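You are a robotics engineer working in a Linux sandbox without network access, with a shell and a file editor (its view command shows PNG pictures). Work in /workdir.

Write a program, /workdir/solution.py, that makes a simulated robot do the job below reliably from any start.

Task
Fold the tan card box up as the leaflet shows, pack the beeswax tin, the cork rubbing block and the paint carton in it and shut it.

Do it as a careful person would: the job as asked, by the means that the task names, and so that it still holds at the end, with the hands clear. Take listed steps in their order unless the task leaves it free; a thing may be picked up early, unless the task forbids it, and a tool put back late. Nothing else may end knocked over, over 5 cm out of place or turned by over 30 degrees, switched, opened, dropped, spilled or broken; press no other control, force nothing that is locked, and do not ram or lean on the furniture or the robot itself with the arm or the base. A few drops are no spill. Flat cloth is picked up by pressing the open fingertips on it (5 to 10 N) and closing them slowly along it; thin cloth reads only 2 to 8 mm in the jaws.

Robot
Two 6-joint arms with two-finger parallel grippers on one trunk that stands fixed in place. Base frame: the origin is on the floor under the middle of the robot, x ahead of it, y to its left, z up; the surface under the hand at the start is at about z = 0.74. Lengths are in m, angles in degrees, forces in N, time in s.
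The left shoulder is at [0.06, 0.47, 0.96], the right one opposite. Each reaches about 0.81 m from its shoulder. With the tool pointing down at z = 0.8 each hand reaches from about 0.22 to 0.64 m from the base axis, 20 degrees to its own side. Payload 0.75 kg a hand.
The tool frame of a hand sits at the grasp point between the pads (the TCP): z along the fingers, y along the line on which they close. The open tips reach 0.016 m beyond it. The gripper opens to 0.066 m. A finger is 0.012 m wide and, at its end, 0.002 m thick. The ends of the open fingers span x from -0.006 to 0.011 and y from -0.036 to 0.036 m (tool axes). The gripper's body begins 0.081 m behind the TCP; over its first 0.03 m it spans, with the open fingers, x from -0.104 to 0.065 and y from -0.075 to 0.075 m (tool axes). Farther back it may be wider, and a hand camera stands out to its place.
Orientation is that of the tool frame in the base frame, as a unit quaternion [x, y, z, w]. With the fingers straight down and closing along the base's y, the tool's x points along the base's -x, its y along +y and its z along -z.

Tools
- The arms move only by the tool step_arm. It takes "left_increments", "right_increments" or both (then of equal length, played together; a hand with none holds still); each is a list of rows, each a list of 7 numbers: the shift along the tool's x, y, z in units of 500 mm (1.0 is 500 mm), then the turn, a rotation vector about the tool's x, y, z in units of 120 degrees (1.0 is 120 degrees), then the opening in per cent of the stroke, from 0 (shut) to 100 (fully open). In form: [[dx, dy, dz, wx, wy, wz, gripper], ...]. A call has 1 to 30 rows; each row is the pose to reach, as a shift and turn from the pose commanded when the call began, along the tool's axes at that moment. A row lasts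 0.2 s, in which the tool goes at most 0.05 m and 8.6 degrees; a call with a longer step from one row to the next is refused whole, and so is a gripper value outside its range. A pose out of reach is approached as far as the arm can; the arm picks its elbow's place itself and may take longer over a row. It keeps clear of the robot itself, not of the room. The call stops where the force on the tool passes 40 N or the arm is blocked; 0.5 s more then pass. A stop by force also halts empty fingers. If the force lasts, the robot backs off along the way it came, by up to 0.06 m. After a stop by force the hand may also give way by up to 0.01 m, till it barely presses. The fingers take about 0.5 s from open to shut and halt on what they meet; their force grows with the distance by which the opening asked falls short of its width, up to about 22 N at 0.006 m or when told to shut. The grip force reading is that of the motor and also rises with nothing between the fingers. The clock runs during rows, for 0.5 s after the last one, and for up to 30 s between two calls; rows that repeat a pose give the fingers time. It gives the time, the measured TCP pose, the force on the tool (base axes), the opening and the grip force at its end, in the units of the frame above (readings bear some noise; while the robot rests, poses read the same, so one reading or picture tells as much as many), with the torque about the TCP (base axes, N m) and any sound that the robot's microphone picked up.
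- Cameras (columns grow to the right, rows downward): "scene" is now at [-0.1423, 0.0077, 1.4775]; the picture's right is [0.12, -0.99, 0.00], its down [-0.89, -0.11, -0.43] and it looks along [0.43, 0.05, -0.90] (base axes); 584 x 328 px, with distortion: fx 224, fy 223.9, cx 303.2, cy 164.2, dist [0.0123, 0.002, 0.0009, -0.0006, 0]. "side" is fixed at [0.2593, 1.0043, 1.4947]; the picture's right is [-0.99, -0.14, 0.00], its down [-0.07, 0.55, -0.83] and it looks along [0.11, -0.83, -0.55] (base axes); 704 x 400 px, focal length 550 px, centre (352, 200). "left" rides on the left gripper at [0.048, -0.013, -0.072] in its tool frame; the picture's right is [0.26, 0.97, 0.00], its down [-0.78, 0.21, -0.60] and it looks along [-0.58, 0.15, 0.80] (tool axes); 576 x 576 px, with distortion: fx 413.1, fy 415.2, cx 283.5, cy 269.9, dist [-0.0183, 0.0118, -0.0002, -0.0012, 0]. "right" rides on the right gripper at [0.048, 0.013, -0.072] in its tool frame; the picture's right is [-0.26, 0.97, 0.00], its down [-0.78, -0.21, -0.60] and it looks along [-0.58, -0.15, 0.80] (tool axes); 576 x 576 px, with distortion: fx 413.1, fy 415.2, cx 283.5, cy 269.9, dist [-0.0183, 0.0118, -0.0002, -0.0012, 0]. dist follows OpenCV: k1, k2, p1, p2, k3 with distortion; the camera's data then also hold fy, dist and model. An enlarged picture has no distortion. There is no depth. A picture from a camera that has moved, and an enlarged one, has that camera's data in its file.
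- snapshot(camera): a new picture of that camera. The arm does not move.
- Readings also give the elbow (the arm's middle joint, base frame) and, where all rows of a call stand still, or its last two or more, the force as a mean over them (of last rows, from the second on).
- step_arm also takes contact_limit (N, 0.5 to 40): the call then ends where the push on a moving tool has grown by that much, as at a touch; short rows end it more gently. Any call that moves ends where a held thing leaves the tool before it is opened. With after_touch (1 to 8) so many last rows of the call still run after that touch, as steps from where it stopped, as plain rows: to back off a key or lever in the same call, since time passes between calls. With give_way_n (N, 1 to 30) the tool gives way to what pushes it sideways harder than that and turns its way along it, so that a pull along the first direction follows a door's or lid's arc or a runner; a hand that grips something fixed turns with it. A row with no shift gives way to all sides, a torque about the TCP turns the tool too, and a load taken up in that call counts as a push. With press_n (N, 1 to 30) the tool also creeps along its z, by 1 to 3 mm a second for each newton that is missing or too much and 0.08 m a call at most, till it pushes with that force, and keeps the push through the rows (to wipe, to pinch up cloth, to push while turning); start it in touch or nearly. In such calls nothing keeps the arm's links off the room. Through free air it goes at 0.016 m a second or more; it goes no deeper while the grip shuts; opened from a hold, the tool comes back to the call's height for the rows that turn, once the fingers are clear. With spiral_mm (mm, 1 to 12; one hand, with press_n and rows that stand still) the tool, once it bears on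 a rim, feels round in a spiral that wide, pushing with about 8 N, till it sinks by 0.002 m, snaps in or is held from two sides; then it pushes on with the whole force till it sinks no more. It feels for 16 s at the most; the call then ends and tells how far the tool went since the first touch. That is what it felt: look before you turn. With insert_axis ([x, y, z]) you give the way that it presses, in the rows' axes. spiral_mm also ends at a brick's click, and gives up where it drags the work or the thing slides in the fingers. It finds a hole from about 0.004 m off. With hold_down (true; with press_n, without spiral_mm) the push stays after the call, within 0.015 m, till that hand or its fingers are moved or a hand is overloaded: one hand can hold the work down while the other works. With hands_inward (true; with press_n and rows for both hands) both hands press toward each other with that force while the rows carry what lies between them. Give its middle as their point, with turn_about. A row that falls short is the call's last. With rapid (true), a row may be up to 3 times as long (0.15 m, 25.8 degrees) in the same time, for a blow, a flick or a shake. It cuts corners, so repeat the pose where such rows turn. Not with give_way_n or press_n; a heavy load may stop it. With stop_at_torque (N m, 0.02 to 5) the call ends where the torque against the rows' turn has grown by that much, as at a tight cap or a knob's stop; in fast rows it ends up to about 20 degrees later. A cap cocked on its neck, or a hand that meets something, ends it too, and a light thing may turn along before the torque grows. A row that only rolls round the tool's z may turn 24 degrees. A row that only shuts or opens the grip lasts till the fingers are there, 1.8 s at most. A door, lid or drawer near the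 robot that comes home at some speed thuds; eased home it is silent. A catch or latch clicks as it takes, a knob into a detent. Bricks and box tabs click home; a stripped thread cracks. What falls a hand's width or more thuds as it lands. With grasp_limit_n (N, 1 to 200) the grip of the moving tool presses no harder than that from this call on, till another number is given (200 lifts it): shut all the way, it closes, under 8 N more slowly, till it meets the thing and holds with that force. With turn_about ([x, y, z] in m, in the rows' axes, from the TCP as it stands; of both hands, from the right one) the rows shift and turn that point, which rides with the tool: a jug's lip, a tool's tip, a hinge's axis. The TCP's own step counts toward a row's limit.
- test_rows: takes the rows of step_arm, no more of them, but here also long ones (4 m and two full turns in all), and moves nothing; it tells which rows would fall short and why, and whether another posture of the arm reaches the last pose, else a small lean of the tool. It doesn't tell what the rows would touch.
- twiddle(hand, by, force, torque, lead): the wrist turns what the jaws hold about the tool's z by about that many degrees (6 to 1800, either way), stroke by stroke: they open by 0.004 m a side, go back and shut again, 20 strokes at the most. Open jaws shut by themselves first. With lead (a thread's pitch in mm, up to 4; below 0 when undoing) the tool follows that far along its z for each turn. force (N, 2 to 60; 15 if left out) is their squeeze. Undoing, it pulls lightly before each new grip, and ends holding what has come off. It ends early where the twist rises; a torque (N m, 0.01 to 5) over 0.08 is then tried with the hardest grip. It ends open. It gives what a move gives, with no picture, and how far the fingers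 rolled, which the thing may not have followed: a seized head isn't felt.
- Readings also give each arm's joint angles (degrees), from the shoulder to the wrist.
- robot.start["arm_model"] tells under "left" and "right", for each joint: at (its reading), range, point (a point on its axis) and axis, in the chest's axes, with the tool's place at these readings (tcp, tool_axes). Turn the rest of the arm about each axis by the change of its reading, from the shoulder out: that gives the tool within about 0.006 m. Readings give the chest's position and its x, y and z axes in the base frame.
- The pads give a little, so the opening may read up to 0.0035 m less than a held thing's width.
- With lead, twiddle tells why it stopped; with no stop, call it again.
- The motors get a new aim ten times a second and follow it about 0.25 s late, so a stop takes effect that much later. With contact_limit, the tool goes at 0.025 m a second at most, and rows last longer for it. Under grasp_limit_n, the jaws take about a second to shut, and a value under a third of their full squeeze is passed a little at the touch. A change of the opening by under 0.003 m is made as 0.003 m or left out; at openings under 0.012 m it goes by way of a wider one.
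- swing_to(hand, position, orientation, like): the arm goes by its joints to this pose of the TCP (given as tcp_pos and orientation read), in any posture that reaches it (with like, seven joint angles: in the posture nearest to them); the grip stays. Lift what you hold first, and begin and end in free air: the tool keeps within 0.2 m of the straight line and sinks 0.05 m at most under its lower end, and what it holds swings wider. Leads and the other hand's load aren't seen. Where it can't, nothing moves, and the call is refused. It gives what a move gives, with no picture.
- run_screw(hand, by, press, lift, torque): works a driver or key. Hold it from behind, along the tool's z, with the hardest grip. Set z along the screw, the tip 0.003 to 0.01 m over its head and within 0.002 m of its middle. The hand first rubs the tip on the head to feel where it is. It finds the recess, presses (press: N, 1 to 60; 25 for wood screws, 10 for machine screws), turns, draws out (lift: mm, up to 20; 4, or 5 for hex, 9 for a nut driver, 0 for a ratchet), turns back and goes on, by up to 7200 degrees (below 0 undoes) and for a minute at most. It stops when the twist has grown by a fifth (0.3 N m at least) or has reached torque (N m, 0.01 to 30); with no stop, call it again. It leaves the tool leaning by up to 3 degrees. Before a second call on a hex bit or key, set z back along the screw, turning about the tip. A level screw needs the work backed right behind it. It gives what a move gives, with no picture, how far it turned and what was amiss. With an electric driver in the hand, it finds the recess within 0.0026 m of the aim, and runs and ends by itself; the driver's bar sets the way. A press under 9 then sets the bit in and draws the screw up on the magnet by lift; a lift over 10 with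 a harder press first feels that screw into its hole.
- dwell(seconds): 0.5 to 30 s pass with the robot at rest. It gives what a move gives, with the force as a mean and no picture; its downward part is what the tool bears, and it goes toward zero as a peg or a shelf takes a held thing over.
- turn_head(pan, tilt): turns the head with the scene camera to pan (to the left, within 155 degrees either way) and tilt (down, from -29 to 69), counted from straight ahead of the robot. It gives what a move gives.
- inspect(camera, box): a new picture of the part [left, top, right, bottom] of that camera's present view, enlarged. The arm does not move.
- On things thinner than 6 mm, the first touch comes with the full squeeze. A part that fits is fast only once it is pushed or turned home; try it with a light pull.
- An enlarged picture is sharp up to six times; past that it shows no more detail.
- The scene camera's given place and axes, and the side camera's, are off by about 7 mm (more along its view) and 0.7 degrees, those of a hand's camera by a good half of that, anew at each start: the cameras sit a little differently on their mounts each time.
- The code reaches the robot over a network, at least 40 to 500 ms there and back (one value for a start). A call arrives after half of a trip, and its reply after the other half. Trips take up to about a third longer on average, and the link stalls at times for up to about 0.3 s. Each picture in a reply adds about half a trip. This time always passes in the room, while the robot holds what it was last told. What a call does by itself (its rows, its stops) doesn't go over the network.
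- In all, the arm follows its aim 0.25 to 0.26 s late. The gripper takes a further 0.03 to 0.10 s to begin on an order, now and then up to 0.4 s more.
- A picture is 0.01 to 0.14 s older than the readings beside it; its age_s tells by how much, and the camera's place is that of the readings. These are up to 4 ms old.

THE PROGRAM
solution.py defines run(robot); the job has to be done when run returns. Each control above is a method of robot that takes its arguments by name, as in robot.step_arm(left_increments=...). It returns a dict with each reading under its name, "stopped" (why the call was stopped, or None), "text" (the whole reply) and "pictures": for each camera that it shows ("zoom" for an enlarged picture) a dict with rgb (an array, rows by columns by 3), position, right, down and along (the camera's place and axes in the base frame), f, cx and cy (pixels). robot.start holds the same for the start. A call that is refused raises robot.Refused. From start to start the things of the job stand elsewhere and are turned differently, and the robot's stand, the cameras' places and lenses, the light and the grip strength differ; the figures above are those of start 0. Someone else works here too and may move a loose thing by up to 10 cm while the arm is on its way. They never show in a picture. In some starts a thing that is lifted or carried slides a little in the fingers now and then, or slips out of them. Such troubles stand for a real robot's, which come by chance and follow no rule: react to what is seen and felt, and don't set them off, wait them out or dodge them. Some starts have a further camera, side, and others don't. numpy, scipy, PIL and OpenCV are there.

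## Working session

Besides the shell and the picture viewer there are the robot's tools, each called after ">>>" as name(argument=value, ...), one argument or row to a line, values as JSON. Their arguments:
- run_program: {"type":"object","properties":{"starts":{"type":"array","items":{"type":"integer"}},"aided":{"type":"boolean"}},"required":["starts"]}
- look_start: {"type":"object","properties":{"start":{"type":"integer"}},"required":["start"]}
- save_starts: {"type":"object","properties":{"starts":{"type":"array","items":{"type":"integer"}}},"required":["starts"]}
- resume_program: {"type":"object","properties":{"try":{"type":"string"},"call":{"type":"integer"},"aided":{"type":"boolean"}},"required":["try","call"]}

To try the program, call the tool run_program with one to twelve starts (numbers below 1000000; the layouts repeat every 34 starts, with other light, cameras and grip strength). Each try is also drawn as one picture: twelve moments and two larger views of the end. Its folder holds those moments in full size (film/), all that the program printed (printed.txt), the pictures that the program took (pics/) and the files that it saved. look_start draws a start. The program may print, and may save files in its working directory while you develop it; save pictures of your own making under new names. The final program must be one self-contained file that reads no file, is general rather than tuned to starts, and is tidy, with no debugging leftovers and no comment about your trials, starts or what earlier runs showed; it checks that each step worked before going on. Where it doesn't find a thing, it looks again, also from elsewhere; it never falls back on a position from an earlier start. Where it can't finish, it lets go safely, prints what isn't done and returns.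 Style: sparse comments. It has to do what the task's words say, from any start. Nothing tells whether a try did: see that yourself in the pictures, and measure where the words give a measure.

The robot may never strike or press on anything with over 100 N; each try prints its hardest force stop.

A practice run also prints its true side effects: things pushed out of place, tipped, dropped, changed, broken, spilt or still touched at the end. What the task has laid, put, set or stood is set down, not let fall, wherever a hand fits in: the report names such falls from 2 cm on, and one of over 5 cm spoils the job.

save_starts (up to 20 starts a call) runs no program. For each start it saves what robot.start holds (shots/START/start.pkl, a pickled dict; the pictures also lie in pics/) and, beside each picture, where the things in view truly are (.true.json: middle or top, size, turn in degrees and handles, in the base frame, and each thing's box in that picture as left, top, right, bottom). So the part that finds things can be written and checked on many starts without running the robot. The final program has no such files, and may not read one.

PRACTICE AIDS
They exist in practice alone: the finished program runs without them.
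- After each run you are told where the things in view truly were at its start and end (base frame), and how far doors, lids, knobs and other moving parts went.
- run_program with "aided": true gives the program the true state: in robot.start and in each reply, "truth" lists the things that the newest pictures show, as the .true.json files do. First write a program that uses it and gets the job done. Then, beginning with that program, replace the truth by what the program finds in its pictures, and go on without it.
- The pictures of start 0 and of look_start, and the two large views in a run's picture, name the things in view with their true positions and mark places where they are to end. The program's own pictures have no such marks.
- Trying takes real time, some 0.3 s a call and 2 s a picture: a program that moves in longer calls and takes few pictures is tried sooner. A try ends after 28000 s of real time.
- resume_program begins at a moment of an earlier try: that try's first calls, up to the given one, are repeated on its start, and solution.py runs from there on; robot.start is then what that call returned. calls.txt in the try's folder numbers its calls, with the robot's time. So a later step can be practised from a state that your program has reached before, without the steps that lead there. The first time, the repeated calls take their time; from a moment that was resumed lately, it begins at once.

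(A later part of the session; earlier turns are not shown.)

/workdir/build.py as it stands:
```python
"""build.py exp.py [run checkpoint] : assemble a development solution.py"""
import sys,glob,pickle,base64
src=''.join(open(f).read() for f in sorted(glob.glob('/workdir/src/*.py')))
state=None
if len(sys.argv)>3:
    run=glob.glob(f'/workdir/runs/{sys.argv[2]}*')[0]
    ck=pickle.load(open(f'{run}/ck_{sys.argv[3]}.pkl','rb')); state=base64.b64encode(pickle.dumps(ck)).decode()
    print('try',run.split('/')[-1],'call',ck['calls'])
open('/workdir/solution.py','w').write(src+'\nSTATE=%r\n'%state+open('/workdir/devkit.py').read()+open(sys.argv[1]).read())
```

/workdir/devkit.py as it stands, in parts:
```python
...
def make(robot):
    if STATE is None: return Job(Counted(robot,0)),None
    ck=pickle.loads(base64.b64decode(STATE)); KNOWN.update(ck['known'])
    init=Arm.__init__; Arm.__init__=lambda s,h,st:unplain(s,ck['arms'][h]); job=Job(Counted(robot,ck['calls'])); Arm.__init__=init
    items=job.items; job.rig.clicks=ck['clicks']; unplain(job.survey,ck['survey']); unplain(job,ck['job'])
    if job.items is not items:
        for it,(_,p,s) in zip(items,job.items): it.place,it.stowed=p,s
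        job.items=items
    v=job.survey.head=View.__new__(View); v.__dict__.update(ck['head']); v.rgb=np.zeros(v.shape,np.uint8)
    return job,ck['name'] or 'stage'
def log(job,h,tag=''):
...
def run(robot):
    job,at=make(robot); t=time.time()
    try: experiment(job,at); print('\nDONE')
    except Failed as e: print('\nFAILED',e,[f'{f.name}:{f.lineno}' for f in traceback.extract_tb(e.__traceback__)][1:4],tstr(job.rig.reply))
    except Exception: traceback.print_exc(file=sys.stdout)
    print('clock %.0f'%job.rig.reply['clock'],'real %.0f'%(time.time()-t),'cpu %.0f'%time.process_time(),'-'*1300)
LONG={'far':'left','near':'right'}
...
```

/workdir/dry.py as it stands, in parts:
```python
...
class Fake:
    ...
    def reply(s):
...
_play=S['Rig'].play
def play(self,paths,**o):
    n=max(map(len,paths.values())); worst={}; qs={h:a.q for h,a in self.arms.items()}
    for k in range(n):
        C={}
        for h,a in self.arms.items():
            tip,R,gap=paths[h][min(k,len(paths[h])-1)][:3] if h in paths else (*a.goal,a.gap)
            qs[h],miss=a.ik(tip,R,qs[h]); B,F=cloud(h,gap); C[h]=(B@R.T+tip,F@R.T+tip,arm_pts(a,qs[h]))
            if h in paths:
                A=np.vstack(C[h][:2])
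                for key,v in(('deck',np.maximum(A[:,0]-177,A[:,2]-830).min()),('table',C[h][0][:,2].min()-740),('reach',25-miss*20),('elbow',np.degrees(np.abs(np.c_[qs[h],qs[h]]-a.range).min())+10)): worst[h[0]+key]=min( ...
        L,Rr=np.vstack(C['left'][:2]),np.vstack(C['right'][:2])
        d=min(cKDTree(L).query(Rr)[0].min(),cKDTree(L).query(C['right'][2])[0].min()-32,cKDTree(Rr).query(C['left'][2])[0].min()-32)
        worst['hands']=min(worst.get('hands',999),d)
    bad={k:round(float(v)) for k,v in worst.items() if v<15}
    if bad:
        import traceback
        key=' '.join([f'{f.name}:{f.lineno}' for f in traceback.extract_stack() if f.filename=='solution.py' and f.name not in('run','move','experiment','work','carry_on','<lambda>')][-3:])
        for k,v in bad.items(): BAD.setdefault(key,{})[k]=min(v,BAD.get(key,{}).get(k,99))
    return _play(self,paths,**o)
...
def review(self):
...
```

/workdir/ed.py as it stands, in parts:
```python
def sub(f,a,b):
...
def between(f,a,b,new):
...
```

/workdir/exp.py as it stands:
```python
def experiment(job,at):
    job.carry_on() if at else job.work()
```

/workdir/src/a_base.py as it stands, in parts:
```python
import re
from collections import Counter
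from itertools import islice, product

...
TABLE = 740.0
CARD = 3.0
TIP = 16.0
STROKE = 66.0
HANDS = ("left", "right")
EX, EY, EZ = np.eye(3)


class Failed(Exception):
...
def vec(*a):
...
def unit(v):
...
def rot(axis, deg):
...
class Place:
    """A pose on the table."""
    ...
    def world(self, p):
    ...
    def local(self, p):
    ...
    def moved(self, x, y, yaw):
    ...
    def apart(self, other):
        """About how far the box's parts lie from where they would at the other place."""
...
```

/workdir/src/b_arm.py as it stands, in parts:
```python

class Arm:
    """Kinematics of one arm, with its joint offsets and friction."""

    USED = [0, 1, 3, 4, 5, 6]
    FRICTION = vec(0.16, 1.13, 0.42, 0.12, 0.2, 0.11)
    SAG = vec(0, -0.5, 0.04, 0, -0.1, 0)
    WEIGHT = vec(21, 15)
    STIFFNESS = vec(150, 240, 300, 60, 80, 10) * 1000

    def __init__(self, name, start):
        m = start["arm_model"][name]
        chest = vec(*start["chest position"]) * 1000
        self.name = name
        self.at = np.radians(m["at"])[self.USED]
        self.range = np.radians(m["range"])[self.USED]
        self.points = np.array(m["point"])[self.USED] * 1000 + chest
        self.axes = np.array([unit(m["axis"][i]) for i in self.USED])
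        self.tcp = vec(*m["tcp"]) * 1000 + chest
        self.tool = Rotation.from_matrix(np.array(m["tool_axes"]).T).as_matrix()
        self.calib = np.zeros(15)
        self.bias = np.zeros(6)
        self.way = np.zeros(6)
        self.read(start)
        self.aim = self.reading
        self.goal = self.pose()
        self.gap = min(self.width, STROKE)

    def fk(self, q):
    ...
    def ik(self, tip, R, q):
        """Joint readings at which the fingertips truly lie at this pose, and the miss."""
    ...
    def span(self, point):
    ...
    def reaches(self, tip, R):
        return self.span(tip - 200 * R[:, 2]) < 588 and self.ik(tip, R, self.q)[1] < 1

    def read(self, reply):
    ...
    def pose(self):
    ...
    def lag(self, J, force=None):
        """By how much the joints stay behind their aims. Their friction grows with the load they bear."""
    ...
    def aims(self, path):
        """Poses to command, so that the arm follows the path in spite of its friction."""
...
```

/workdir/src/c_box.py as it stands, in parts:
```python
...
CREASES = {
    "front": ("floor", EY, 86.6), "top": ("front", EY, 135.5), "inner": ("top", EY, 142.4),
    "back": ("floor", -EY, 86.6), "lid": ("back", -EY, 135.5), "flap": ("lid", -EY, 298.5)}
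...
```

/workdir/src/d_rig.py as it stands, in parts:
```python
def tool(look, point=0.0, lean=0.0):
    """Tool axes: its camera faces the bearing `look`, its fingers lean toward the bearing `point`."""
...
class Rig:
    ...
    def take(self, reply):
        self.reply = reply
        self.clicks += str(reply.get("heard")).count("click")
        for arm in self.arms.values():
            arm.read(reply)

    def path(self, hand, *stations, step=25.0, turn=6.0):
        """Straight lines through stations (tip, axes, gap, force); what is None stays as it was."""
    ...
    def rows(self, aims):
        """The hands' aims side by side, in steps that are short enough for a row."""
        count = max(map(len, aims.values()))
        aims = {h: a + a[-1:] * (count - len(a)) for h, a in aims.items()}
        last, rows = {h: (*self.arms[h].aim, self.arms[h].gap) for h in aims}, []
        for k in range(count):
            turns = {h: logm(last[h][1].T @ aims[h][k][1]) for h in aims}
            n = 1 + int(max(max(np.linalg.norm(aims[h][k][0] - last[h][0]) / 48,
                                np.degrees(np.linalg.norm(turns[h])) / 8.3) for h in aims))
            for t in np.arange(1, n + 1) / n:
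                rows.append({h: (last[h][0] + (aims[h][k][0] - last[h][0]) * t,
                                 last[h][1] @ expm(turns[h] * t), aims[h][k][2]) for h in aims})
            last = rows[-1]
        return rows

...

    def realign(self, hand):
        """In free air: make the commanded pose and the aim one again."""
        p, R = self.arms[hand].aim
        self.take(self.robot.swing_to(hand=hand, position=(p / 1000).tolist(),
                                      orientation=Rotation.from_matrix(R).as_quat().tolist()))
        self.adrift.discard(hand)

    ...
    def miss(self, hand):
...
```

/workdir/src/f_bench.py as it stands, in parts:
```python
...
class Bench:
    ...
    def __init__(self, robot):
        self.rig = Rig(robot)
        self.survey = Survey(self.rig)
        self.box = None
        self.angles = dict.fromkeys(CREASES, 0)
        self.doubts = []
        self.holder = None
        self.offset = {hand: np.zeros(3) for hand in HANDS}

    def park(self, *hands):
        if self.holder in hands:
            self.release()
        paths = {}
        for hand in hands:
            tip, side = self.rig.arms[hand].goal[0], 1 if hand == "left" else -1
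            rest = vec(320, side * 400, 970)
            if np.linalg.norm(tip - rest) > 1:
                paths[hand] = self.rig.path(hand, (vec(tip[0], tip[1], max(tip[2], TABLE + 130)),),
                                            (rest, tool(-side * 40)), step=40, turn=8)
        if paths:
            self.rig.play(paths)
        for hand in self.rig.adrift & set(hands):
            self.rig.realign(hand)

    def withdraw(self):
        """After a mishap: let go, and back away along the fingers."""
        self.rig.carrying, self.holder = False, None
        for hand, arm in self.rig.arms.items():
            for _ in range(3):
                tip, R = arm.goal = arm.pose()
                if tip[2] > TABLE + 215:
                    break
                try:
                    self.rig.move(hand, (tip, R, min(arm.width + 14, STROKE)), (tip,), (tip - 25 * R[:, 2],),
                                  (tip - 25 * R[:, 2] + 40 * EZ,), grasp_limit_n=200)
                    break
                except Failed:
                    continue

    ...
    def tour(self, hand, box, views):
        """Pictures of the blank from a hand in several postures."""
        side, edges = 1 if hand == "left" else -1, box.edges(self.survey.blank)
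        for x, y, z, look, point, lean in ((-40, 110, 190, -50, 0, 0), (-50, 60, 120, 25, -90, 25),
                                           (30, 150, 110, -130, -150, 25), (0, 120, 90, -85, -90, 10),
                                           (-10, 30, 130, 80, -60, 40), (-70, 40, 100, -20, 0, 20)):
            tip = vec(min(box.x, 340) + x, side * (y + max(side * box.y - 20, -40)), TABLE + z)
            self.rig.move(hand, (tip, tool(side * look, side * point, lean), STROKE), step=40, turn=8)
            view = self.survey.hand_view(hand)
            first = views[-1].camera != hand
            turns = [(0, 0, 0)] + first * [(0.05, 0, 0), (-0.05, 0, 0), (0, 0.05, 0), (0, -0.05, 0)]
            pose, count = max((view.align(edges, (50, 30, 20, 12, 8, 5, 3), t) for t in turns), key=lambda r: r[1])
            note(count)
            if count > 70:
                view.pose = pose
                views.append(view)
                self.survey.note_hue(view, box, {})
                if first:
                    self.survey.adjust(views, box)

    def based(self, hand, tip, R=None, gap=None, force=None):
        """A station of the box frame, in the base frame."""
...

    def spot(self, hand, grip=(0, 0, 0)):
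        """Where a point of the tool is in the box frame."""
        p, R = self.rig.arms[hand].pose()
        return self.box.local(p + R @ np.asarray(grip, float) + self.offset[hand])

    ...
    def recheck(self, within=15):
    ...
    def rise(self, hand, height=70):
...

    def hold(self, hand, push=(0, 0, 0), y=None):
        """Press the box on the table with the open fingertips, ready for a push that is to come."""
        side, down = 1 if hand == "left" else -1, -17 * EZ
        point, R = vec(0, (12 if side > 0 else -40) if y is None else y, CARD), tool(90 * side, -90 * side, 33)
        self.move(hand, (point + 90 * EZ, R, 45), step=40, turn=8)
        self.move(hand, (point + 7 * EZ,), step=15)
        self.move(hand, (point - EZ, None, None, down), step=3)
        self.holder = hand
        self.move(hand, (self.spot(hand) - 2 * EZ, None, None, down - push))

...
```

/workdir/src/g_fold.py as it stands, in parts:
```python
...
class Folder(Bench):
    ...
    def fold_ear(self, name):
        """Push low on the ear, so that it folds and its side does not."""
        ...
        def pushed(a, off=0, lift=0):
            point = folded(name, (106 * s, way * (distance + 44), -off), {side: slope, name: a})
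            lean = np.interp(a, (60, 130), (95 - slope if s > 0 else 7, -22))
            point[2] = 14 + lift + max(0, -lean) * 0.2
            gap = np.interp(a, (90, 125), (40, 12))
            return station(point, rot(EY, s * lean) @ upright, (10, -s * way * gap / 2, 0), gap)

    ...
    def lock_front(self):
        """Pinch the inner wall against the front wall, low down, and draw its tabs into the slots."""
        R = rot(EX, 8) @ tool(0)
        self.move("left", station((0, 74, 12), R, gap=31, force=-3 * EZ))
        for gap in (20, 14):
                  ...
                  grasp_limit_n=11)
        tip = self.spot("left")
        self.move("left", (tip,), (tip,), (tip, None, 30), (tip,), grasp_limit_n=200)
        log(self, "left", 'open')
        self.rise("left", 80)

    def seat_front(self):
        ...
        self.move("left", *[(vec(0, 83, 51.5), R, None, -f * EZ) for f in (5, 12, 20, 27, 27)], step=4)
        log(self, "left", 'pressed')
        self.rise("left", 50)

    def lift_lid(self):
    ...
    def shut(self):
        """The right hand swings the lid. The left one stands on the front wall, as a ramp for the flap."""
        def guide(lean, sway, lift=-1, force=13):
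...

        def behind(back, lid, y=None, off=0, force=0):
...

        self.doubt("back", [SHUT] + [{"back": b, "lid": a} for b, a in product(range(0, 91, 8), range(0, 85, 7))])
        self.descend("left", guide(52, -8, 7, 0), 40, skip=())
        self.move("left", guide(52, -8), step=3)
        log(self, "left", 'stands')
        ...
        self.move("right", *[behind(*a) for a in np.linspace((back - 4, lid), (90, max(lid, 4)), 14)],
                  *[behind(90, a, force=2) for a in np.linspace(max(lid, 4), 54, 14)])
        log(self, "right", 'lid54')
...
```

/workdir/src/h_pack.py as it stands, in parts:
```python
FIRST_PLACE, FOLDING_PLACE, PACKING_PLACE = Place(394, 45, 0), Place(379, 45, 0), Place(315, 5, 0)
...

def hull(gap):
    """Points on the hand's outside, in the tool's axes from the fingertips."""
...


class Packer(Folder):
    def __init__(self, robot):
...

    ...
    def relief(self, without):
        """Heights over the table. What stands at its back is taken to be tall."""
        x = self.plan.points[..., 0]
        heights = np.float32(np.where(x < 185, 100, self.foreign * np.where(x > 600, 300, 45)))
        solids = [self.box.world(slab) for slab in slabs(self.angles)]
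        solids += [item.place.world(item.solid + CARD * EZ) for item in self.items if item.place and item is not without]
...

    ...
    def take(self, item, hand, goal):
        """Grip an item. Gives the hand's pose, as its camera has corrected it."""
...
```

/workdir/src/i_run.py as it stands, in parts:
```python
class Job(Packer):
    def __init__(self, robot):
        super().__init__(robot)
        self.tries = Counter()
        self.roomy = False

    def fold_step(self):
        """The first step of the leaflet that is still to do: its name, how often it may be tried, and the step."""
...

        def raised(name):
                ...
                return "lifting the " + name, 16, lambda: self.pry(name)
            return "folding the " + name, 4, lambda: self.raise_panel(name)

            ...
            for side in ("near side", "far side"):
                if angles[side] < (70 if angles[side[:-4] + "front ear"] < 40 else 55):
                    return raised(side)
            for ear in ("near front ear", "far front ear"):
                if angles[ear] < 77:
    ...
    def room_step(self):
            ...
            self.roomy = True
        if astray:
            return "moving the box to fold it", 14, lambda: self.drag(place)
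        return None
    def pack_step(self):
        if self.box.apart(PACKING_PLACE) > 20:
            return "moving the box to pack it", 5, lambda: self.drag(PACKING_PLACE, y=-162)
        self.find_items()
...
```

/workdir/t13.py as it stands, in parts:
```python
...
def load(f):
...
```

```bash
cd /workdir && cat > q.sh <<'E'
#!/bin/bash
# compact log
d=$(ls -d /workdir/runs/${1:-0}* | tail -1); echo $d
grep -v '^$' $d/printed.txt | tr '\n' '~' | sed 's/~ */ /g;s/>> /\n/g' | sed -E 's/ F -?[0-9]+,-?[0-9]+,-?[0-9]+//g;s/land w[^;]*; //;s/shut w([0-9.]+) [^;]*;//;s/ the / /g;s/  +/ /g;s/-{20,}//;s/(pain|cork|bees) \([^)]*\) 0\.9[0-9] e\[[^]]*\] //g;s/box=[-0-9,]+ //g;s/paint carton/PC/g;s/cork rubbing block/CB/g;s/beeswax tin/BT/g' | cut -c1-${2:-260}
E
chmod +x q.sh; ./q.sh 064_start19 | tail -n +2; ./q.sh 064_start33 420
```

```text
230 93 235 261 117 120 121 139 137 111 50 75 [1.0, 1.0, 0.9, 1.0, 1.0, 1.0, 0.9, 1.0, 1.0, 1.0, 1.0, 1.0] [reloc err [-2. 5.7 0.9] 1.00] #32 
moving aside PC slide PC left (64, -40, 0) 560 pressed m -1,2,-1 w16 dragged m 0,1,-1 w16 = (329,-153,19.9) #45 
moving aside CB slide CB right (16, 0, 0) 560 pressed m -2,0,-1 w16 dragged m -1,-1,-2 w16 = (329,-153,19.9) #58 
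moving box to fold it = (381,38,7.8) #68 
moving box to fold it = (389,44,6.4) #78 
moving box to fold it = (387,45,6.1) #88 
moving box to fold it = (391,44,5.5) #98 
moving box to fold it = (388,44,5.1) #108 
moving box to fold it = (392,44,4.8) #118 
lifting near side sight 167 [ 1.6 0. -1.4] up from 59 ff6 m -2,1,0 w56 RS=39 = (397,43,4.3) near side 20(19) #132 
folding near side held m 2,0,-1 w66 RS=147 RFE=-28 RBE=-28 = (397,42,3.9) near side 88(87) RFE=-13 #150 
moving aside CB slide CB right (16, 0, 0) 560 pressed m 0,0,0 w16 RS=87 RBE=-13 dragged m -1,-1,-2 w16 = (397,42,3.9) #163 
moving box to fold it = (377,45,3.1) #173 
lifting far side sight 121 [ 1. -1.5 0.2] up from 62 ff8 m -1,1,2 w58 LS=40 = (368,44,4.3) far side 18(19) #189 
moving box to fold it = (376,45,3.5) #199 
folding far side held m 0,-2,0 w66 LS=140 LFE=-12 LBE=-12 = (374,46,5.0) far side 86(83) #220 
folding near front ear sight 44 [ 5.6 -2.3 3.3] {left hand out of reach, approached as far as arm can: row 4 (row 4: arm would meet robot's body; short by 0.004 m and 0.0 degrees)} (short 0.004) held m 2,-3,3 w13 LS=83 RS=80 LFE=0 RFE=147 LBE=0 = (374,45,4.9) 
folding far front ear sight 20 [ 5.3 -2.3 1.2] held m 1,3,-5 w13 LS=69 LFE=128 RFE=87 = (379,43,3.8) far side 73(69) far front ear 72(75) #260 
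folding far front ear sight 45 [ 5.5 0.4 -0.7] held m -2,1,-6 w12 LS=63 LFE=152 = (379,41,3.5) far side 73(68) far front ear 93(90) #279 
squaring near side pushed m -5,1,-3 w66 LS=68 RS=92 LFE=90 = (379,41,3.5) near side 89(88) #296 
squaring far side Trouble in squaring far side: something is in left hand's way = (375,40,3.8) far side 72(67) #308 
squaring far side pushed m 8,0,14 w66 LS=92 RS=88 = (375,40,3.8) far side 75(71) #326 
squaring far side pushed m -2,1,-4 w66 LS=80 LFE=74 = (374,40,3.8) far side 72(67) #343 
lifting inner wall sight 36 [ 3.1 -3.2 1.4] up from 62 ff0 m 1,0,-3 w44 LS=67 LFE=73 WT=1 Trouble in lifting inner wall: stopped in row 1 (left hand): force on tool passed its limit at 43 N (the readings = (376,35,3.8) inner 2(0) #358 
lifting inner wall sight 35 [ 2.1 -3.6 2.1] up from 57 ff9 m 2,0,1 w54 RS=87 WT=16 IW=26 = (379,25,4.0) inner 12(10) WT=3 IW=10 #375 
moving box to fold it = (378,42,2.5) #385 
folding front wall front m 1,-2,4 w61 LS=68 LFE=90 RFE=89 FW=88 WT=10 IW=18 inner m 3,-1,5 w26 LS=90 RS=90 RFE=90 FW=89 WT=97 IW=55 shut g33 m 3,-2,3 w9 LS=89 RS=89 FW=90 WT=70 IW=110 [heard click, click] open m 2,-2,2 w30 WT=79 IW=100 = (379,42,2.4) front 89(
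seating front wall pressed m 0,-1,0 w50 WT=82 IW=97 = (379,42,2.4) FW=89 WT=83 #418 
folding near back ear sight 84 [ 0.4 -0.6 -5. ] held m 2,-1,-2 w13 RBE=145 FW=90 IW=96 = (380,41,2.8) near side 88(89) near back ear 87(86) #437 
folding far back ear Trouble in folding far back ear: right hand can't reach [485. -87. 823.] FAILED right hand can't reach [ 456. -164. 922.] ['experiment:1716', 'work:1589', 'carry_on:1609'] RBE=86 clock 804 real 1155 cpu 21 
/workdir/runs/064_start33
260 132 166 185 143 141 161 162 142 127 115 84 [1.0, 1.0, 1.0, 1.0, 1.0, 1.0, 1.0, 1.0, 0.9, 0.9, 1.0, 0.9, 0.9] [reloc err [-5.7 -2. 0.4] 1.00] #32 
moving aside PC slide PC left (32, 16, 0) 560 pressed m 0,2,3 w16 dragged m 4,3,3 w16 = (360,-25,11.4) #45 
moving box to fold it [reloc err [-5.1 -1.7 0.5] 0.68] = (387,43,4.4) #56 
lifting near side sight 161 [ 0.5 -1.6 1.2] up from 61 ff6 m -1,-1,1 w57 RS=38 = (394,42,3.9) near side 18(18) #72 
folding near side held m 2,-1,0 w66 RS=146 RFE=-28 RBE=-28 = (394,41,3.5) near side 88(87) RFE=-12 #90 
moving aside BT slide BT right (8, 0, 0) 560 pressed m -2,1,1 w16 RS=87 RBE=-12 dragged m 2,-4,1 w16 = (394,41,3.4) #101 
moving box to fold it = (377,46,2.3) #111 
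lifting far side sight 101 [-0.9 1. -2.7] up from 60 ff6 m 0,3,1 w57 LS=40 = (372,46,3.0) far side 20(19) #126 
folding far side held m 2,1,-2 w66 LS=143 LFE=-20 LBE=-20 = (370,46,4.1) far side 88(85) LFE=-8 #146 
moving box to fold it = (377,46,3.1) #156 
folding near front ear sight 43 [-3. -2.5 2.7] held m 1,0,1 w14 LS=85 RS=79 RFE=142 LBE=-8 = (376,46,3.1) near side 79(79) near front ear 84(84) RFE=84 #173 
folding far front ear sight 21 [-2.4 0.7 0.1] held m 0,-1,0 w13 LS=78 LFE=149 LBE=-7 = (376,45,3.1) far side 81(78) far front ear 96(89) LFE=89 #192 
squaring near side pushed m -6,-2,0 w66 RS=92 = (377,44,2.3) near side 88(87) #207 
squaring far side pushed m 4,1,0 w66 LS=92 RS=87 = (376,45,3.1) far side 88(86) #224 
lifting inner wall sight 36 [-3.5 0.3 -0.1] up from 61 ff8 m 1,-1,1 w58 LS=86 WT=18 IW=22 = (377,35,2.9) inner 14(8) LFE=88 WT=5 IW=8 #238 
folding front wall front m 1,0,-1 w61 RS=86 LFE=90 RFE=90 FW=90 WT=12 IW=14 inner m 4,2,1 w28 LS=90 RS=90 LFE=91 RFE=91 WT=97 IW=58 shut g33 m 3,1,1 w9 LS=88 RS=89 LFE=90 RFE=90 WT=68 IW=112 [heard click, click] open m 1,-1,-1 w30 LS=89 WT=79 IW=100 = (378,36,2.5) front 89(90) top 86(79) inner 94(100) #261 
seating front wall pressed m 1,0,0 w50 WT=84 IW=96 = (378,36,2.6) FW=89 IW=95 #271 
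folding near back ear [reloc err [-5.1 -2.5 0.6] 0.70] sight 80 [ 0.1 -0.1 -6.1] held m 1,0,1 w13 RBE=149 = (378,35,2.9) near side 88(89) near back ear 90(88) #289 
folding far back ear [reloc err [-5.2 -2.3 -0.2] 0.69] sight 28 [ 4.5 11.5 43.7] [reloc err [-5.2 -2.2 -0.2] 0.67] held m 0,2,-1 w12 LBE=151 RBE=88 = (379,35,2.9) far side 91(89) far back ear 90(90) #311 
lifting near wing sight 40 [2.4 1. 0.1] up from 57 ff8 m -1,1,0 w54 LBE=90 RW=39 = (383,38,4.0) near wing 16(19) RW=19 #325 
folding near wing held m 2,3,0 w66 RW=148 = (381,38,4.9) near wing 88(88) RW=88 #342 
lifting far wing sight 71 [1.1 0.2 1.3] up from 64 ff6 m -2,-1,1 w60 LW=40 = (377,38,4.2) far wing 20(19) #358 
folding far wing held m 0,-1,0 w66 LW=150 = (377,38,4.0) far wing 88(90) LW=90 #377 
lifting flap sight 61 [1.5 1.1 1.3] up from 58 ff7 m 0,-3,1 w55 LBE=89 FL=38 = (379,44,3.5) flap 20(18) FL=18 #392 
folding flap held m 1,2,-1 w65 FL=130 = (378,44,3.6) flap 76(77) FL=77 #409 
moving box to pack it = (329,11,-0.2) FL=76 #418 
fetching PC slide PC left (-40, 16, 0) 560 pressed m 0,1,3 w16 dragged m 0,-1,3 w16 = (329,10,-0.2) #431 
packing PC gripped g15 m 0,-1,1 w41 over m 3,0,1 w41 down m -1,0,0 w41 = (329,10,-0.2) #450 
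fetching BT slide BT right (-80, -72, 0) 560 pressed m 1,0,1 w16 dragged m 1,0,1 w16 = (329,10,-0.2) #461 
packing BT gripped g14 m 0,-1,-1 w52 over m 3,-1,-2 w52 down m 0,1,2 w52 = (329,11,-0.2) #484 
fetching CB slide CB left (-144, 24, 0) 560 pressed m 4,3,8 w16 dragged m -2,0,0 w16 = (329,10,-0.2) #497 
packing CB gripped g16 m 3,-1,2 w39 over m 1,0,0 w39 down m 2,-2,2 w39 = (329,10,-0.2) #516 cork (367,-25,-2.0) 0.78 e[-2. -3.] 
shutting lid sight 66 [ 0.1 0.1 -1.6] stands m 0,2,3 w11 FW=90 lifted m 3,-1,2 w2 LFE=91 RFE=91 LID=15 FL=61 let go m 1,1,-3 w30 LID=3 FL=70 under m 2,-5,0 w0 FW=91 LID=4 lid54 m 2,-1,-1 w0 FW=90 BW=90 LID=53 lid62 m 3,-3,4 w0 LFE=90 RFE=90 FW=89 BW=91 LID=58 FL=72 Trouble in shutting lid: stopped in row 6 (right hand): force on tool passed its limit at 40 N (the reading = (335,24,-1.8) back 56(90) lid 21(31) flap 76
shutting lid sight 44 [ 2.7 0.4 -1.6] stands m -1,1,3 w11 LFE=91 LBE=90 FW=91 IW=94 BW=47 under m 2,-3,10 w0 FW=90 lid54 m 2,-1,9 w0 BW=88 LID=53 lid62 m 0,-3,9 w0 LFE=90 FW=89 BW=90 LID=57 Trouble in shutting lid: lid sticks = (337,28,-3.2) back 48(90) lid 28(31) flap 76(59) LID=31 FL=59 #561 
shutting lid sight 52 [ 3.9 2.2 -0.4] stands m -1,1,2 w11 FW=91 BW=47 under m 2,-2,9 w0 FW=90 WT=86 IW=93 lid54 m 1,-1,9 w0 BW=88 LID=52 lid62 m 0,-3,10 w0 FW=89 BW=90 LID=57 FL=60 Trouble in shutting lid: lid sticks = (340,36,-3.2) back 56(88) lid 21(31) flap 76(35) LID=31 FL=35 #576 
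shutting lid sight 46 [8.6 2.6 1.4] stands m -1,0,2 w11 FW=90 WT=88 IW=92 BW=47 under m 3,-2,10 w0 WT=89 IW=90 lid54 m 1,-2,9 w0 WT=90 BW=86 LID=54 lid62 m 1,-2,8 w0 FW=89 IW=89 BW=90 LID=57 FL=33 lid70 m 1,-3,8 w0 LID=66 FL=-17 lid79 m 2,-3,9 w0 LID=74 FL=-54 Trouble in shutting lid: lid sticks = (340,40,-4.1) back 48(78) lid 42(41) flap 76(-8) WT=91 IW=88 LID=41 FL=-8 #594 FAILED shutting lid doesn't succeed ['expe
```

```bash
cd /workdir && tail -22 runs/064_start19/calls.txt | cut -c1-200; ls runs/064_start19 | head -5; cat > t24.py <<'E'
import pickle,numpy as np,sys
exec(''.join(open(f'/workdir/src/{f}.py').read() for f in('a_base','b_arm','c_box','d_rig','f_bench')))
np.set_printoptions(precision=1,suppress=True,linewidth=200)
ck=pickle.load(open('runs/064_start19/ck_437.pkl','rb'))
a=Arm.__new__(Arm); a.__dict__.update(ck['arms']['right'])
print(np.degrees(a.range).T, np.degrees(a.calib[:9]), np.degrees(a.q))
box=Place(*ck['job']['box'][1:]); q=a.q
R=box.R@rot(EY,7)@tool(-90,90,18)
for z in(900,870,840,823,800,760):
    q,m=a.ik(vec(485,-87,z),R,q); print(z,np.degrees(q),round(m,1))
E
python3 t24.py
```

```text
424 758.4 s step_arm
425 759.5 s step_arm
426 759.6 s snapshot
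427 760.7 s step_arm
428 762.1 s step_arm
429 762.9 s step_arm
430 763.7 s step_arm
431 764.6 s step_arm
432 768.3 s step_arm
433 778.9 s dwell
434 781.3 s step_arm
435 782.5 s step_arm
436 787.2 s step_arm
437 787.3 s inspect
438 791.9 s step_arm
439 793.7 s step_arm
440 794.9 s step_arm
441 795.8 s step_arm
442 795.9 s inspect
443 800.3 s step_arm
444 802.1 s step_arm
445 803.8 s step_arm
calls.txt
ck_108.pkl
ck_118.pkl
ck_132.pkl
ck_150.pkl
[[-175. -104.    2. -175. -105. -175.]
 [ 175.   70.  178.  175.  126.  175.]] [-0.6 -0.8  0.8  4.  -1.   3.1 -0.4  0.2  0.1] [ 16.  -13.7 119.9  -3.7  75.1 -28.3]
900 [ 35.7  45.8  49.2  15.1  82.3 118. ] 0.0
870 [ 35.7  46.9  52.9  15.4  77.8 116.3] 0.0
840 [ 35.7  48.6  55.5  15.8  73.7 114.8] 0.0
823 [ 35.7  49.8  56.6  16.1  71.6 114. ] 0.0
800 [ 35.7  51.6  57.7  16.5  68.8 112.9] 0.0
760 [ 35.7  55.4  58.5  17.2  64.6 111.2] 0.0
```

```bash
cd /workdir && cat > x1.py <<'E'
def experiment(job,at):
    send=job.rig.send
    def s(aims,**o):
        send(aims,**o); a=job.rig.arms['right']
        print(job.rig.reply['right_joint angles'],np.degrees(a.q),np.degrees(a.wanted),job.rig.miss('right'))
    job.rig.send=s
    job.fold_ear('far back ear')
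E
python3 build.py x1.py 064_start19 437
```

```text
try 064_start19 call 437
```

>>> resume_program(
  try="064_start19",
  call=437,
  aided=true,
)

```text
start 19: the program ran to its end; ended at 800 s after 6 calls; force stops 1, the hardest at 43 N; side effects: kit is still touched; picture: runs/065_start19/film.png
truly, at the start (base frame, m): tan card box middle [0.331, -0.159, 0.741], turned -161.0 degrees; beeswax tin middle [0.581, -0.205, 0.75], turned -69.0 degrees; tan card box inside top [0.332, -0.16, 0.743], turned -161.0 degrees; cork rubbing block middle [0.577, -0.08, 0.75], turned -28.0 degrees; paint carton middle [0.521, 0.067, 0.75], turned 107.0 degrees; tan card box inner wall middle [0.276, -0.002, 0.741], turned to -0.0 degrees (shut 90.0, open 0.0); tan card box left front ear middle [0.403, -0.014, 0.741], turned to -0.0 degrees (shut 90.0, open 0.0); tan card box wall top middle [0.285, -0.027, 0.741], turned to -0.0 degrees (shut 90.0, open 0.0); tan card box front wall middle [0.294, -0.054, 0.741], turned to -0.0 degrees (shut 90.0, open 0.0); tan card box right side middle [0.222, -0.197, 0.741], turned to 0.0 degrees (shut 90.0, open 0.0); tan card box back wall middle [0.368, -0.264, 0.741], turned to -0.0 degrees (shut 90.0, open 0.0); tan card box right back ear middle [0.259, -0.302, 0.741], turned to 0.0 degrees (shut 90.0, open 0.0); tan card box left side middle [0.441, -0.12, 0.741], turned to 0.0 degrees (shut 90.0, open 0.0); tapered walnut key middle [0.532, 0.311, 0.757], turned -90.0 degrees; tan card box left back ear middle [0.478, -0.224, 0.741], turned to 0.0 degrees (shut 90.0, open 0.0); tan card box lid middle [0.404, -0.364, 0.741], turned to 0.0 degrees (shut 90.0, open 0.0)
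truly, at the end (base frame, m): tan card box middle [0.383, 0.036, 0.741], turned -178.0 degrees; beeswax tin middle [0.581, -0.205, 0.75], turned -69.0 degrees; tan card box inside top [0.383, 0.034, 0.743], turned -178.0 degrees; cork rubbing block middle [0.602, -0.072, 0.75], turned -38.0 degrees; paint carton middle [0.589, 0.023, 0.75], turned 108.0 degrees; tan card box inner wall middle [0.38, 0.116, 0.767], turned to 96.2 degrees (shut 90.0, open 0.0); tan card box front wall middle [0.38, 0.123, 0.766], turned to 89.5 degrees (shut 90.0, open 0.0); tan card box wall top middle [0.38, 0.119, 0.791], turned to 82.9 degrees (shut 90.0, open 0.0); tan card box left front ear middle [0.443, 0.122, 0.767], turned to 89.6 degrees (shut 90.0, open 0.0); tan card box right side middle [0.291, 0.032, 0.766], turned to 88.9 degrees (shut 90.0, open 0.0); tan card box left back ear middle [0.48, -0.071, 0.766], turned to -0.2 degrees (shut 90.0, open 0.0); tan card box left side middle [0.475, 0.04, 0.766], turned to 88.9 degrees (shut 90.0, open 0.0); tan card box right back ear middle [0.323, -0.052, 0.766], turned to 86.0 degrees (shut 90.0, open 0.0); tan card box back wall middle [0.388, -0.075, 0.741], turned to 0.0 degrees (shut 90.0, open 0.0); tan card box left lid wing middle [0.499, -0.18, 0.742], turned to 0.1 degrees (shut 90.0, open 0.0); tan card box lid middle [0.393, -0.181, 0.741], turned to -0.0 degrees (shut 90.0, open 0.0)
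truly, parts that move: tan card box inner wall turns from 90 (shut) to 0 (open) degrees: -0 at the start, -0.2 to 110.2 on the way, 96.2 at the end; tan card box left front ear turns from 90 (shut) to 0 (open) degrees: -0 at the start, -11.9 to 151.6 on the way, 89.6 at the end; tan card box wall top turns from 90 (shut) to 0 (open) degrees: -0 at the start, -0 to 97.4 on the way, 82.9 at the end; tan card box front wall turns from 90 (shut) to 0 (open) degrees: -0 at the start, -0.2 to 90.5 on the way, 89.5 at the end; tan card box right side turns from 90 (shut) to 0 (open) degrees: 0 at the start, 0 to 146.6 on the way, 88.9 at the end; tan card box back wall turns from 90 (shut) to 0 (open) degrees: -0 at the start, -0.1 to 0.2 on the way, 0 at the end; tan card box right back ear turns from 90 (shut) to 0 (open) degrees: 0 at the start, -27.9 to 144.8 on the way, 86 at the end; tan card box left side turns from 90 (shut) to 0 (open) degrees: 0 at the start, 0 to 140.3 on the way, 88.9 at the end
[15.9, -13.8, 0.0, 119.9, -3.7, 75.2, -28.3] [ 15.9 -13.8 119.9  -3.7  75.2 -28.3] [ 15.7 -14.1 119.6  -4.   75.6 -28. ] [-0.7  1.9 -3.4]
[15.9, -13.8, 0.0, 120.0, -3.7, 75.2, -28.3] [ 15.9 -13.8 120.   -3.7  75.2 -28.3] [ 15.7 -14.1 119.6  -4.   75.6 -28. ] [-0.9  1.8 -3.4]
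[15.9, -13.9, 0.0, 120.0, -3.7, 75.2, -28.3] [ 15.9 -13.9 120.   -3.7  75.2 -28.3] [ 15.7 -14.1 119.6  -4.   75.6 -28. ] [-1.1  1.8 -3.4]
[15.9, -13.9, 0.0, 120.0, -3.7, 75.2, -28.3] [ 15.9 -13.8 120.   -3.7  75.2 -28.3] [ 15.7 -14.1 119.6  -4.   75.6 -28. ] [-1.1  1.7 -3.4]
[33.0, 69.8, 0.0, 15.8, 23.5, 103.6, 123.2] [ 33.   69.8  15.8  23.5 103.5 123.2] [ 32.9  67.7  19.7  23.5 102.  123.1] [3.2 2.4 9.6]

FAILED the right hand can't reach [485. -86. 823.] ['experiment:1721', 'fold_ear:1087', 'descend:917'] box=383,36,2 LS=89 RS=89 LFE=90 RBE=86 FW=90 WT=83 IW=96
clock 800 real 19 cpu 1 ----------------------------------------------------------------------------------------------------------------------------------------------------------------------------------------------------------------------------------------------------------------------------------------------------------------------------------------------------------------------------------------------------------------------------------------------------------------------------------------------------------------------------------------------------------------------------------------------------------------------------------------------------------------------------------------------------------------------------------------------------------------------------------------------------------------------------------------------------------------------------------------------------------------------------------------------------------------------------------------------------------------------------------------------------------------------------------------------------------------------------------------------------------------------------------------------------------------------------------------------------------------------------------------------------------------------------------------------------
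```

```bash
cd /workdir && sed -i "s/,'-'\*1300)/)/" devkit.py && cat > e1.py <<'E'
from ed import *
sub('src/b_arm.py','''        self.range = np.radians(m["range"])[self.USED]
''','''        self.range = np.radians(m["range"])[self.USED]
        self.range[2, 0] = self.STRAIGHT
''')
sub('src/b_arm.py','''    USED = [0, 1, 3, 4, 5, 6]
''','''    USED = [0, 1, 3, 4, 5, 6]
    STRAIGHT = np.radians(11)
''')
sub('src/b_arm.py','''        return self.span(tip - 200 * R[:, 2]) < 588 and self.ik(tip, R, self.q)[1] < 1
''','''        x, _, z = (tip + hull(STROKE) @ R.T).T
        if self.span(tip - 200 * R[:, 2]) > 588 or np.any((x < DECK[0]) & (z < DECK[1])):
            return False
        return self.ik(tip, R, self.q)[1] < 1
''')
s=open('src/h_pack.py').read(); i=s.index('def hull'); j=s.index('class Packer'); hull=s[i:j]
open('src/h_pack.py','w').write(s[:i]+s[j:])
sub('src/b_arm.py','class Arm:',hull+'class Arm:')
sub('src/a_base.py','CARD = 3.0\n',"DECK = 186, 838  # front and top of the robot's own body, with a margin\nCARD = 3.0\n")
sub('src/h_pack.py','''        x = self.plan.points[..., 0]
        heights = np.float32(np.where(x < 185, 100, self.foreign * np.where(x > 600, 300, 45)))
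''','''        x = self.plan.points[..., 0]
        heights = np.float32(np.where(x < DECK[0], 90, self.foreign * np.where(x > 600, 300, 45)))
''')
f='src/d_rig.py'
sub(f,'''                for arm in self.arms.values():
                    arm.goal = arm.pose()
''','''                self.adrift.update(HANDS)
                for arm in self.arms.values():
                    arm.goal = arm.pose()
''')
between(f,"    def realign(self, hand):","    def play(",'''    def swing(self, hand, tip, R):
        """Go by the joints, in free air. It also makes the commanded pose and the aim one again."""
        arm = self.arms[hand]
        q = arm.wanted = arm.ik(tip, R, arm.home)[0]
        p, Q, _ = arm.fk(q + arm.lag(arm.fk(q)[2]))
        self.take(self.robot.swing_to(hand=hand, position=(p / 1000).tolist(),
                                      orientation=Rotation.from_matrix(Q).as_quat().tolist(),
                                      like=np.insert(np.degrees(q), 2, 0).tolist()))
        arm.aim, arm.goal = (p, Q), (tip, R)
        self.adrift.discard(hand)

''')
sub('src/b_arm.py','''        self.aim = self.reading
''','''        self.home = self.q
        self.aim = self.reading
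''')
f='src/f_bench.py'
sub(f,"        self.holder = None\n        self.offset","        self.holders = set()\n        self.offset")
between(f,"    def park(self, *hands):","        for hand, arm in self.rig.arms.items():",'''    def park(self, *hands):
        rig, rests = self.rig, {hand: (vec(320, SIDE[hand] * 400, 970), tool(-SIDE[hand] * 40)) for hand in hands}
        for hand in self.holders & set(hands):
            self.rise(hand, 20)
        self.holders -= set(hands)
        tips = {hand: rig.arms[hand].goal[0] for hand in hands}
        try:
            rig.play({hand: rig.path(hand, (np.maximum(tip, (-np.inf, -np.inf, TABLE + 130)),), rests[hand], step=40, turn=8)
                      for hand, tip in tips.items() if np.linalg.norm(tip - rests[hand][0]) > 1})
        except Failed:
            self.withdraw()
            rig.adrift.update(hands)
        for hand in rig.adrift & set(hands):
            rig.swing(hand, *rests[hand])

    def withdraw(self):
        """After a mishap: let go, and back away along the fingers."""
        self.rig.carrying, self.holders = False, set()
''')
sub('src/d_rig.py','''        count = max(map(len, aims.values()))
''','''        count = max(map(len, aims.values()), default=0)
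''')
sub('src/a_base.py','''HANDS = ("left", "right")
''','''HANDS = ("left", "right")
SIDE = {"left": 1, "right": -1}
''')
sub(f,'''side, edges = 1 if hand == "left" else -1, box''','''side, edges = SIDE[hand], box''')
sub(f,'''    def spot(self, hand''','''    def move_together(self, stations, **options):
        self.rig.play({hand: self.rig.path(hand, *[self.based(hand, *s) for s in stations[hand]], **options)
                       for hand in stations})

    def spot(self, hand''')
between(f,"    def hold(self, hand",None,'''    def holding(self, hand, y):
        return vec(0, y, CARD), tool(90 * SIDE[hand], -90 * SIDE[hand], 33)

    def hold(self, hand, push=(0, 0, 0), y=None, force=19):
        """Press the box on the table with the open fingertips, ready for a push that is to come."""
        point, R = self.holding(hand, {"left": 12, "right": -40}[hand] if y is None else y)
        self.move(hand, (point + 90 * EZ, R, 45), step=40, turn=8)
        self.move(hand, (point + 7 * EZ,), step=15)
        self.move(hand, (point - EZ, None, None, -force * EZ), step=3)
        self.holders.add(hand)
        self.move(hand, (self.spot(hand) - 2 * EZ, None, None, -force * EZ - push))

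    def drag(self, place):
        """Slide the box to a place. It takes both hands, far apart, to turn it as well."""
        front, flap = max(self.angles[name] for name in ("front", "inner")), self.angles["flap"]
        choices = {"left": (110, 60, 12, -40)[2 * (front > 5):], "right": (-250, -200, -162, -110, -60)[2 * (flap > 5):]}
        spots = {}
        for hand in HANDS:
            for y in choices[hand]:
                point, R = self.holding(hand, y)
                if all(self.rig.arms[hand].reaches(p.world(point), p.R @ R) for p in (self.box, place)):
                    spots.setdefault(hand, y)
        if len(spots) == 2 and spots["left"] - spots["right"] < 160:
            del spots["left"]
        if not spots:
            raise Failed("the box is out of reach")
        for hand, y in spots.items():
            self.hold(hand, y=y, force=14)
        self.recheck()
        move = vec(place.x - self.box.x, place.y - self.box.y, place.yaw - self.box.yaw)
        way = [self.box.moved(*m) for m in np.linspace(0 * move, move, 3 + int(self.box.apart(place) / 12))]
        paths = {}
        for hand in spots:
            tip, R = self.rig.arms[hand].pose()
            point, R = self.box.local(tip) - EZ, self.box.R.T @ R
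            force = 14 * (0.45 * unit(place.world(point) - tip) - EZ)
            paths[hand] = [(p.world(point), p.R @ R, 45, force) for p in way + way[-1:]]
        self.rig.play(paths)
        self.box = place
''')
f='src/g_fold.py'
sub(f,"(95 - slope if s > 0 else 7, -22)","(min(95 - slope, 16) if s > 0 else 7, -22)")
sub(f,'''        log(self, "left", 'pressed')
''','''        log(self, "left", 'pressed')
        self.angles.update({name: 89 for name in CREASES if "side" in name or "front ear" in name})
''')
sub(f,'guide(52, -8, 7, 0), 40','guide(56, -8, 7, 0), 40')
sub(f,'''self.move("left", guide(52, -8), step=3)''','''self.move("left", guide(56, -8), step=3)''')
between(f,'''                  *[behind(90, a, force=2) for a in''','''        tip = self.spot("left")
        self.move("left", (tip + 3 * EZ,), (tip + vec(0, 20''','''                  *[behind(90, a, force=2) for a in np.linspace(max(lid, 4), 64, 17)])
        log(self, "right", 'lid64')
        # The ramp rears up and tucks the flap in. It sways sideways all the while, so that friction can't jam the flap.
        course = (56, -8, 64), (43, -3, 62), (30, 2, 61), (31, 6, 67), (33, 9, 73), (35, 12, 79)
        for ends in zip(course, course[1:]):
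            part = np.linspace(*ends, 6)[1:]
            self.move_together({"left": [guide(lean, sway) for lean, sway, _ in part],
                                "right": [behind(90, a, force=4) for a in part[:, 2]]})
            log(self, "right", 'lid%d' % part[-1, 2])
            if self.rig.miss("right")[2] > 9:
                raise Failed("the lid sticks")
''')
f='src/i_run.py'
sub(f,"self.tries = Counter()","self.done = []")
s=open(f).read()
import re
s=re.sub(r'self\.tries\[([^\]]*)\]',r'self.tries(\1)',s)
open(f,'w').write(s)
sub(f,'''            self.tries(name) += 1
''','''            self.done.append(name)
''')
sub(f,'''    def fold_step(self):''','''    def tries(self, name):
        return self.done.count(name)

    def fold_step(self):''')
sub(f,'''                if angles[side] < (70 if angles[side[:-4] + "front ear"] < 40 else 55):
                    return raised(side)
''','''                fair = 85 if self.tries("folding the " + side) < 3 else 70
                if angles[side] < (55 if self.tries("folding the near front ear") else fair):
                    return raised(side)
''')
sub(f,'''        if astray:
            return "moving the box to fold it", 14, lambda''','''        if astray and self.done[-3:] != ["moving the box to fold it"] * 3:
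            return "moving the box to fold it", 60, lambda''')
sub(f,"self.drag(PACKING_PLACE, y=-162)","self.drag(PACKING_PLACE)")
sub(f,'''if self.box.apart(PACKING_PLACE) > 20:''','''if self.box.apart(PACKING_PLACE) > 20 and self.tries("moving the box to pack it") < 5:''')
sub(f,'''"folding the " + name, 4, lambda: self.raise_panel''','''"folding the " + name, 6, lambda: self.raise_panel''')
sub('src/a_base.py','from collections import Counter\n','')
sub('devkit.py',"    items=job.items;","    j=ck['job']; j.pop('holder',0); j.setdefault('done',list(j.pop('tries',__import__('collections').Counter()).elements()))\n    for a in job.rig.arms.values(): a.range[2,0]=a.STRAIGHT; a.__dict__.setdefault('home',a.q)\n    items=job.items;")
E
python3 e1.py && grep -n "release\|holder\b" src/*.py; python3 build.py exp.py && (python3 dry.py 19 | cut -c1-150 & python3 dry.py 30 | cut -c1-150; wait)
```

```text
30 moving aside the paint carton slide paint carton left (24, 32, 0) 560 Traceback (most recent call last): | ile "solution.py", line 1714, in run |  
19 moving aside the paint carton slide paint carton left (56, -32, 0) 560 Traceback (most recent call last): | ile "solution.py", line 1714, in run | 
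```

```bash
cd /workdir && python3 dry.py 19 -f -v | tail -12 | cut -c1-150
```

```text
>> folding the far wing 
>> lifting the flap 
>> folding the flap 
>> moving the box to pack it 
>> packing the beeswax tin right [-44.   0.]
>> fetching the cork rubbing block slide cork rubbing block right (-80, -48, 0) 560 
>> packing the cork rubbing block right [ 34. -33.]
>> fetching the paint carton slide paint carton left (-88, 88, 0) 560 
>> packing the paint carton left [34. 26.]
>> shutting the lid 
DONE
clock 0 real 4 cpu 4
```

```bash
cd /workdir && sed -i 's/n=max(map(len,paths.values()))/n=max(map(len,paths.values()),default=0)/' dry.py && (python3 dry.py 19 | cut -c1-150 & python3 dry.py 30 | cut -c1-150; wait)
cat > x1.py <<'E'
def experiment(job,at):
    job.shut(); job.review()
E
python3 build.py x1.py 064_start33 516
```

```text
19 moving aside the paint carton slide paint carton left (56, -32, 0) 560  | packing the beeswax tin right [-44.   0.] | fetching the cork rubbing blo
 ! {'ltable': 15} fold_front:1156 descend:948
 ! {'hands': 15} fold_front:1165 lock_front:1170
30 moving aside the paint carton slide paint carton left (24, 32, 0) 560  | moving aside the cork rubbing block slide cork rubbing block left (-224, 1
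 ! {'ltable': 15} fold_front:1156 descend:948
 ! {'hands': 15} fold_front:1165 lock_front:1170
try 064_start33 call 516
```

>>> resume_program(
  try="064_start33",
  call=516,
  aided=true,
)

```text
start 33: the program ran to its end; ended at 1030 s after 32 calls; force stops 0; side effects: none; picture: runs/066_start33/film.png
truly, at the start (base frame, m): tan card box middle [0.365, -0.023, 0.741], turned -169.0 degrees; beeswax tin middle [0.573, -0.066, 0.75], turned -72.0 degrees; tan card box inside top [0.365, -0.025, 0.743], turned -169.0 degrees; cork rubbing block middle [0.646, 0.108, 0.75], turned -64.0 degrees; paint carton middle [0.554, 0.177, 0.75], turned 59.0 degrees; tan card box inner wall middle [0.332, 0.14, 0.741], turned to -0.0 degrees (shut 90.0, open 0.0); tan card box wall top middle [0.337, 0.113, 0.741], turned to -0.0 degrees (shut 90.0, open 0.0); tan card box right side middle [0.251, -0.046, 0.741], turned to 0.0 degrees (shut 90.0, open 0.0); tan card box front wall middle [0.343, 0.086, 0.741], turned to -0.0 degrees (shut 90.0, open 0.0); tan card box right back ear middle [0.272, -0.155, 0.741], turned to 0.0 degrees (shut 90.0, open 0.0); tan card box back wall middle [0.386, -0.132, 0.741], turned to -0.0 degrees (shut 90.0, open 0.0); tan card box right front ear middle [0.229, 0.064, 0.741], turned to -0.0 degrees (shut 90.0, open 0.0); tan card box left front ear middle [0.456, 0.11, 0.741], turned to -0.0 degrees (shut 90.0, open 0.0); tan card box right lid wing middle [0.304, -0.26, 0.741], turned to 0.0 degrees (shut 90.0, open 0.0); tan card box lid middle [0.407, -0.236, 0.741], turned to 0.0 degrees (shut 90.0, open 0.0); tan card box left side middle [0.478, 0.0, 0.741], turned to 0.0 degrees (shut 90.0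, open 0.0)
truly, at the end (base frame, m): tan card box middle [0.337, 0.02, 0.741], turned -180.0 degrees; beeswax tin middle [0.293, 0.019, 0.753], turned -111.0 degrees; tan card box inside top [0.337, 0.018, 0.743], turned -180.0 degrees; cork rubbing block middle [0.372, -0.015, 0.753], turned 0.0 degrees; paint carton middle [0.369, 0.046, 0.753], turned -180.0 degrees; tapered walnut key middle [0.582, 0.461, 0.757], turned -90.0 degrees; tapered walnut key middle [0.582, 0.503, 0.757], turned -90.0 degrees; tan card box wall top middle [0.337, 0.103, 0.791], turned to 86.6 degrees (shut 90.0, open 0.0); tan card box front wall middle [0.337, 0.107, 0.766], turned to 89.4 degrees (shut 90.0, open 0.0); tapered walnut key middle [0.582, 0.545, 0.757], turned -90.0 degrees; tan card box lid flap middle [0.337, 0.095, 0.774], turned to 88.0 degrees (shut 90.0, open 0.0); tan card box right front ear middle [0.274, 0.103, 0.766], turned to 89.6 degrees (shut 90.0, open 0.0); tan card box inner wall middle [0.337, 0.1, 0.767], turned to 92.6 degrees (shut 90.0, open 0.0); tan card box left front ear middle [0.399, 0.103, 0.766], turned to 89.6 degrees (shut 90.0, open 0.0); pin rest middle [0.582, 0.545, 0.747], turned -90.0 degrees; walnut treadle bar middle [0.582, 0.587, 0.756], turned -90.0 degrees
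truly, parts that move: tan card box inner wall turns from 90 (shut) to 0 (open) degrees: -0 at the start, -0 to 111.6 on the way, 92.6 at the end; tan card box wall top turns from 90 (shut) to 0 (open) degrees: -0 at the start, -0 to 97.4 on the way, 86.6 at the end; tan card box right side turns from 90 (shut) to 0 (open) degrees: 0 at the start, 0 to 146.3 on the way, 89.5 at the end; tan card box front wall turns from 90 (shut) to 0 (open) degrees: -0 at the start, -0.2 to 90.6 on the way, 89.4 at the end; tan card box right back ear turns from 90 (shut) to 0 (open) degrees: 0 at the start, -27.9 to 148.7 on the way, 87.9 at the end; tan card box back wall turns from 90 (shut) to 0 (open) degrees: -0 at the start, -0.2 to 90.5 on the way, 90.5 at the end; tan card box right front ear turns from 90 (shut) to 0 (open) degrees: -0 at the start, -27.9 to 142 on the way, 89.6 at the end; tan card box left front ear turns from 90 (shut) to 0 (open) degrees: -0 at the start, -20.2 to 149.2 on the way, 89.6 at the end
sight 72 [-0.9 -0.2 -2. ] 
  stands m 0,2,3 w11 F -2,1,17 box=333,13,0 LS=89 RS=89 LFE=90 RFE=90 LBE=89 RBE=88 FW=90 WT=84 IW=95 FL=76 
  lifted m 3,-3,1 w2 F -9,-13,1 LFE=91 RFE=91 LID=15 FL=61 LW=90 RW=88 
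  let go m 0,0,-3 w30 F -2,-1,-7 LID=1 FL=70 
  under m 2,-10,0 w0 F -9,-21,9 box=335,16,0 RFE=90 FW=91 WT=85 IW=94 LID=2 
  lid64 m 1,-2,-2 w0 F -6,-10,4 box=336,17,0 LFE=90 WT=86 IW=93 BW=90 LID=63 
  lid62 m 1,0,-2 w0 F 8,9,-4 FW=90 WT=87 IW=92 LID=62 FL=80 
  lid61 m 1,-1,-1 w0 F 8,11,-2 LID=61 FL=94 
  lid67 m 1,-2,-1 w0 F -8,-14,6 LID=66 FL=101 
  lid73 m 1,-3,-3 w0 F -6,-12,5 LID=74 FL=108 
  lid79 m 2,-3,-1 w0 F -6,-11,7 LID=79 FL=113 
  down m 1,-2,0 w0 F -7,-9,7 box=336,19,0 FW=89 LID=92 FL=88 
  = (332,17,0.2) back 88(90) lid 91(92) flap 88(88) box=337,20,0 IW=93 
DONE
clock 1030 real 126 cpu 4
```

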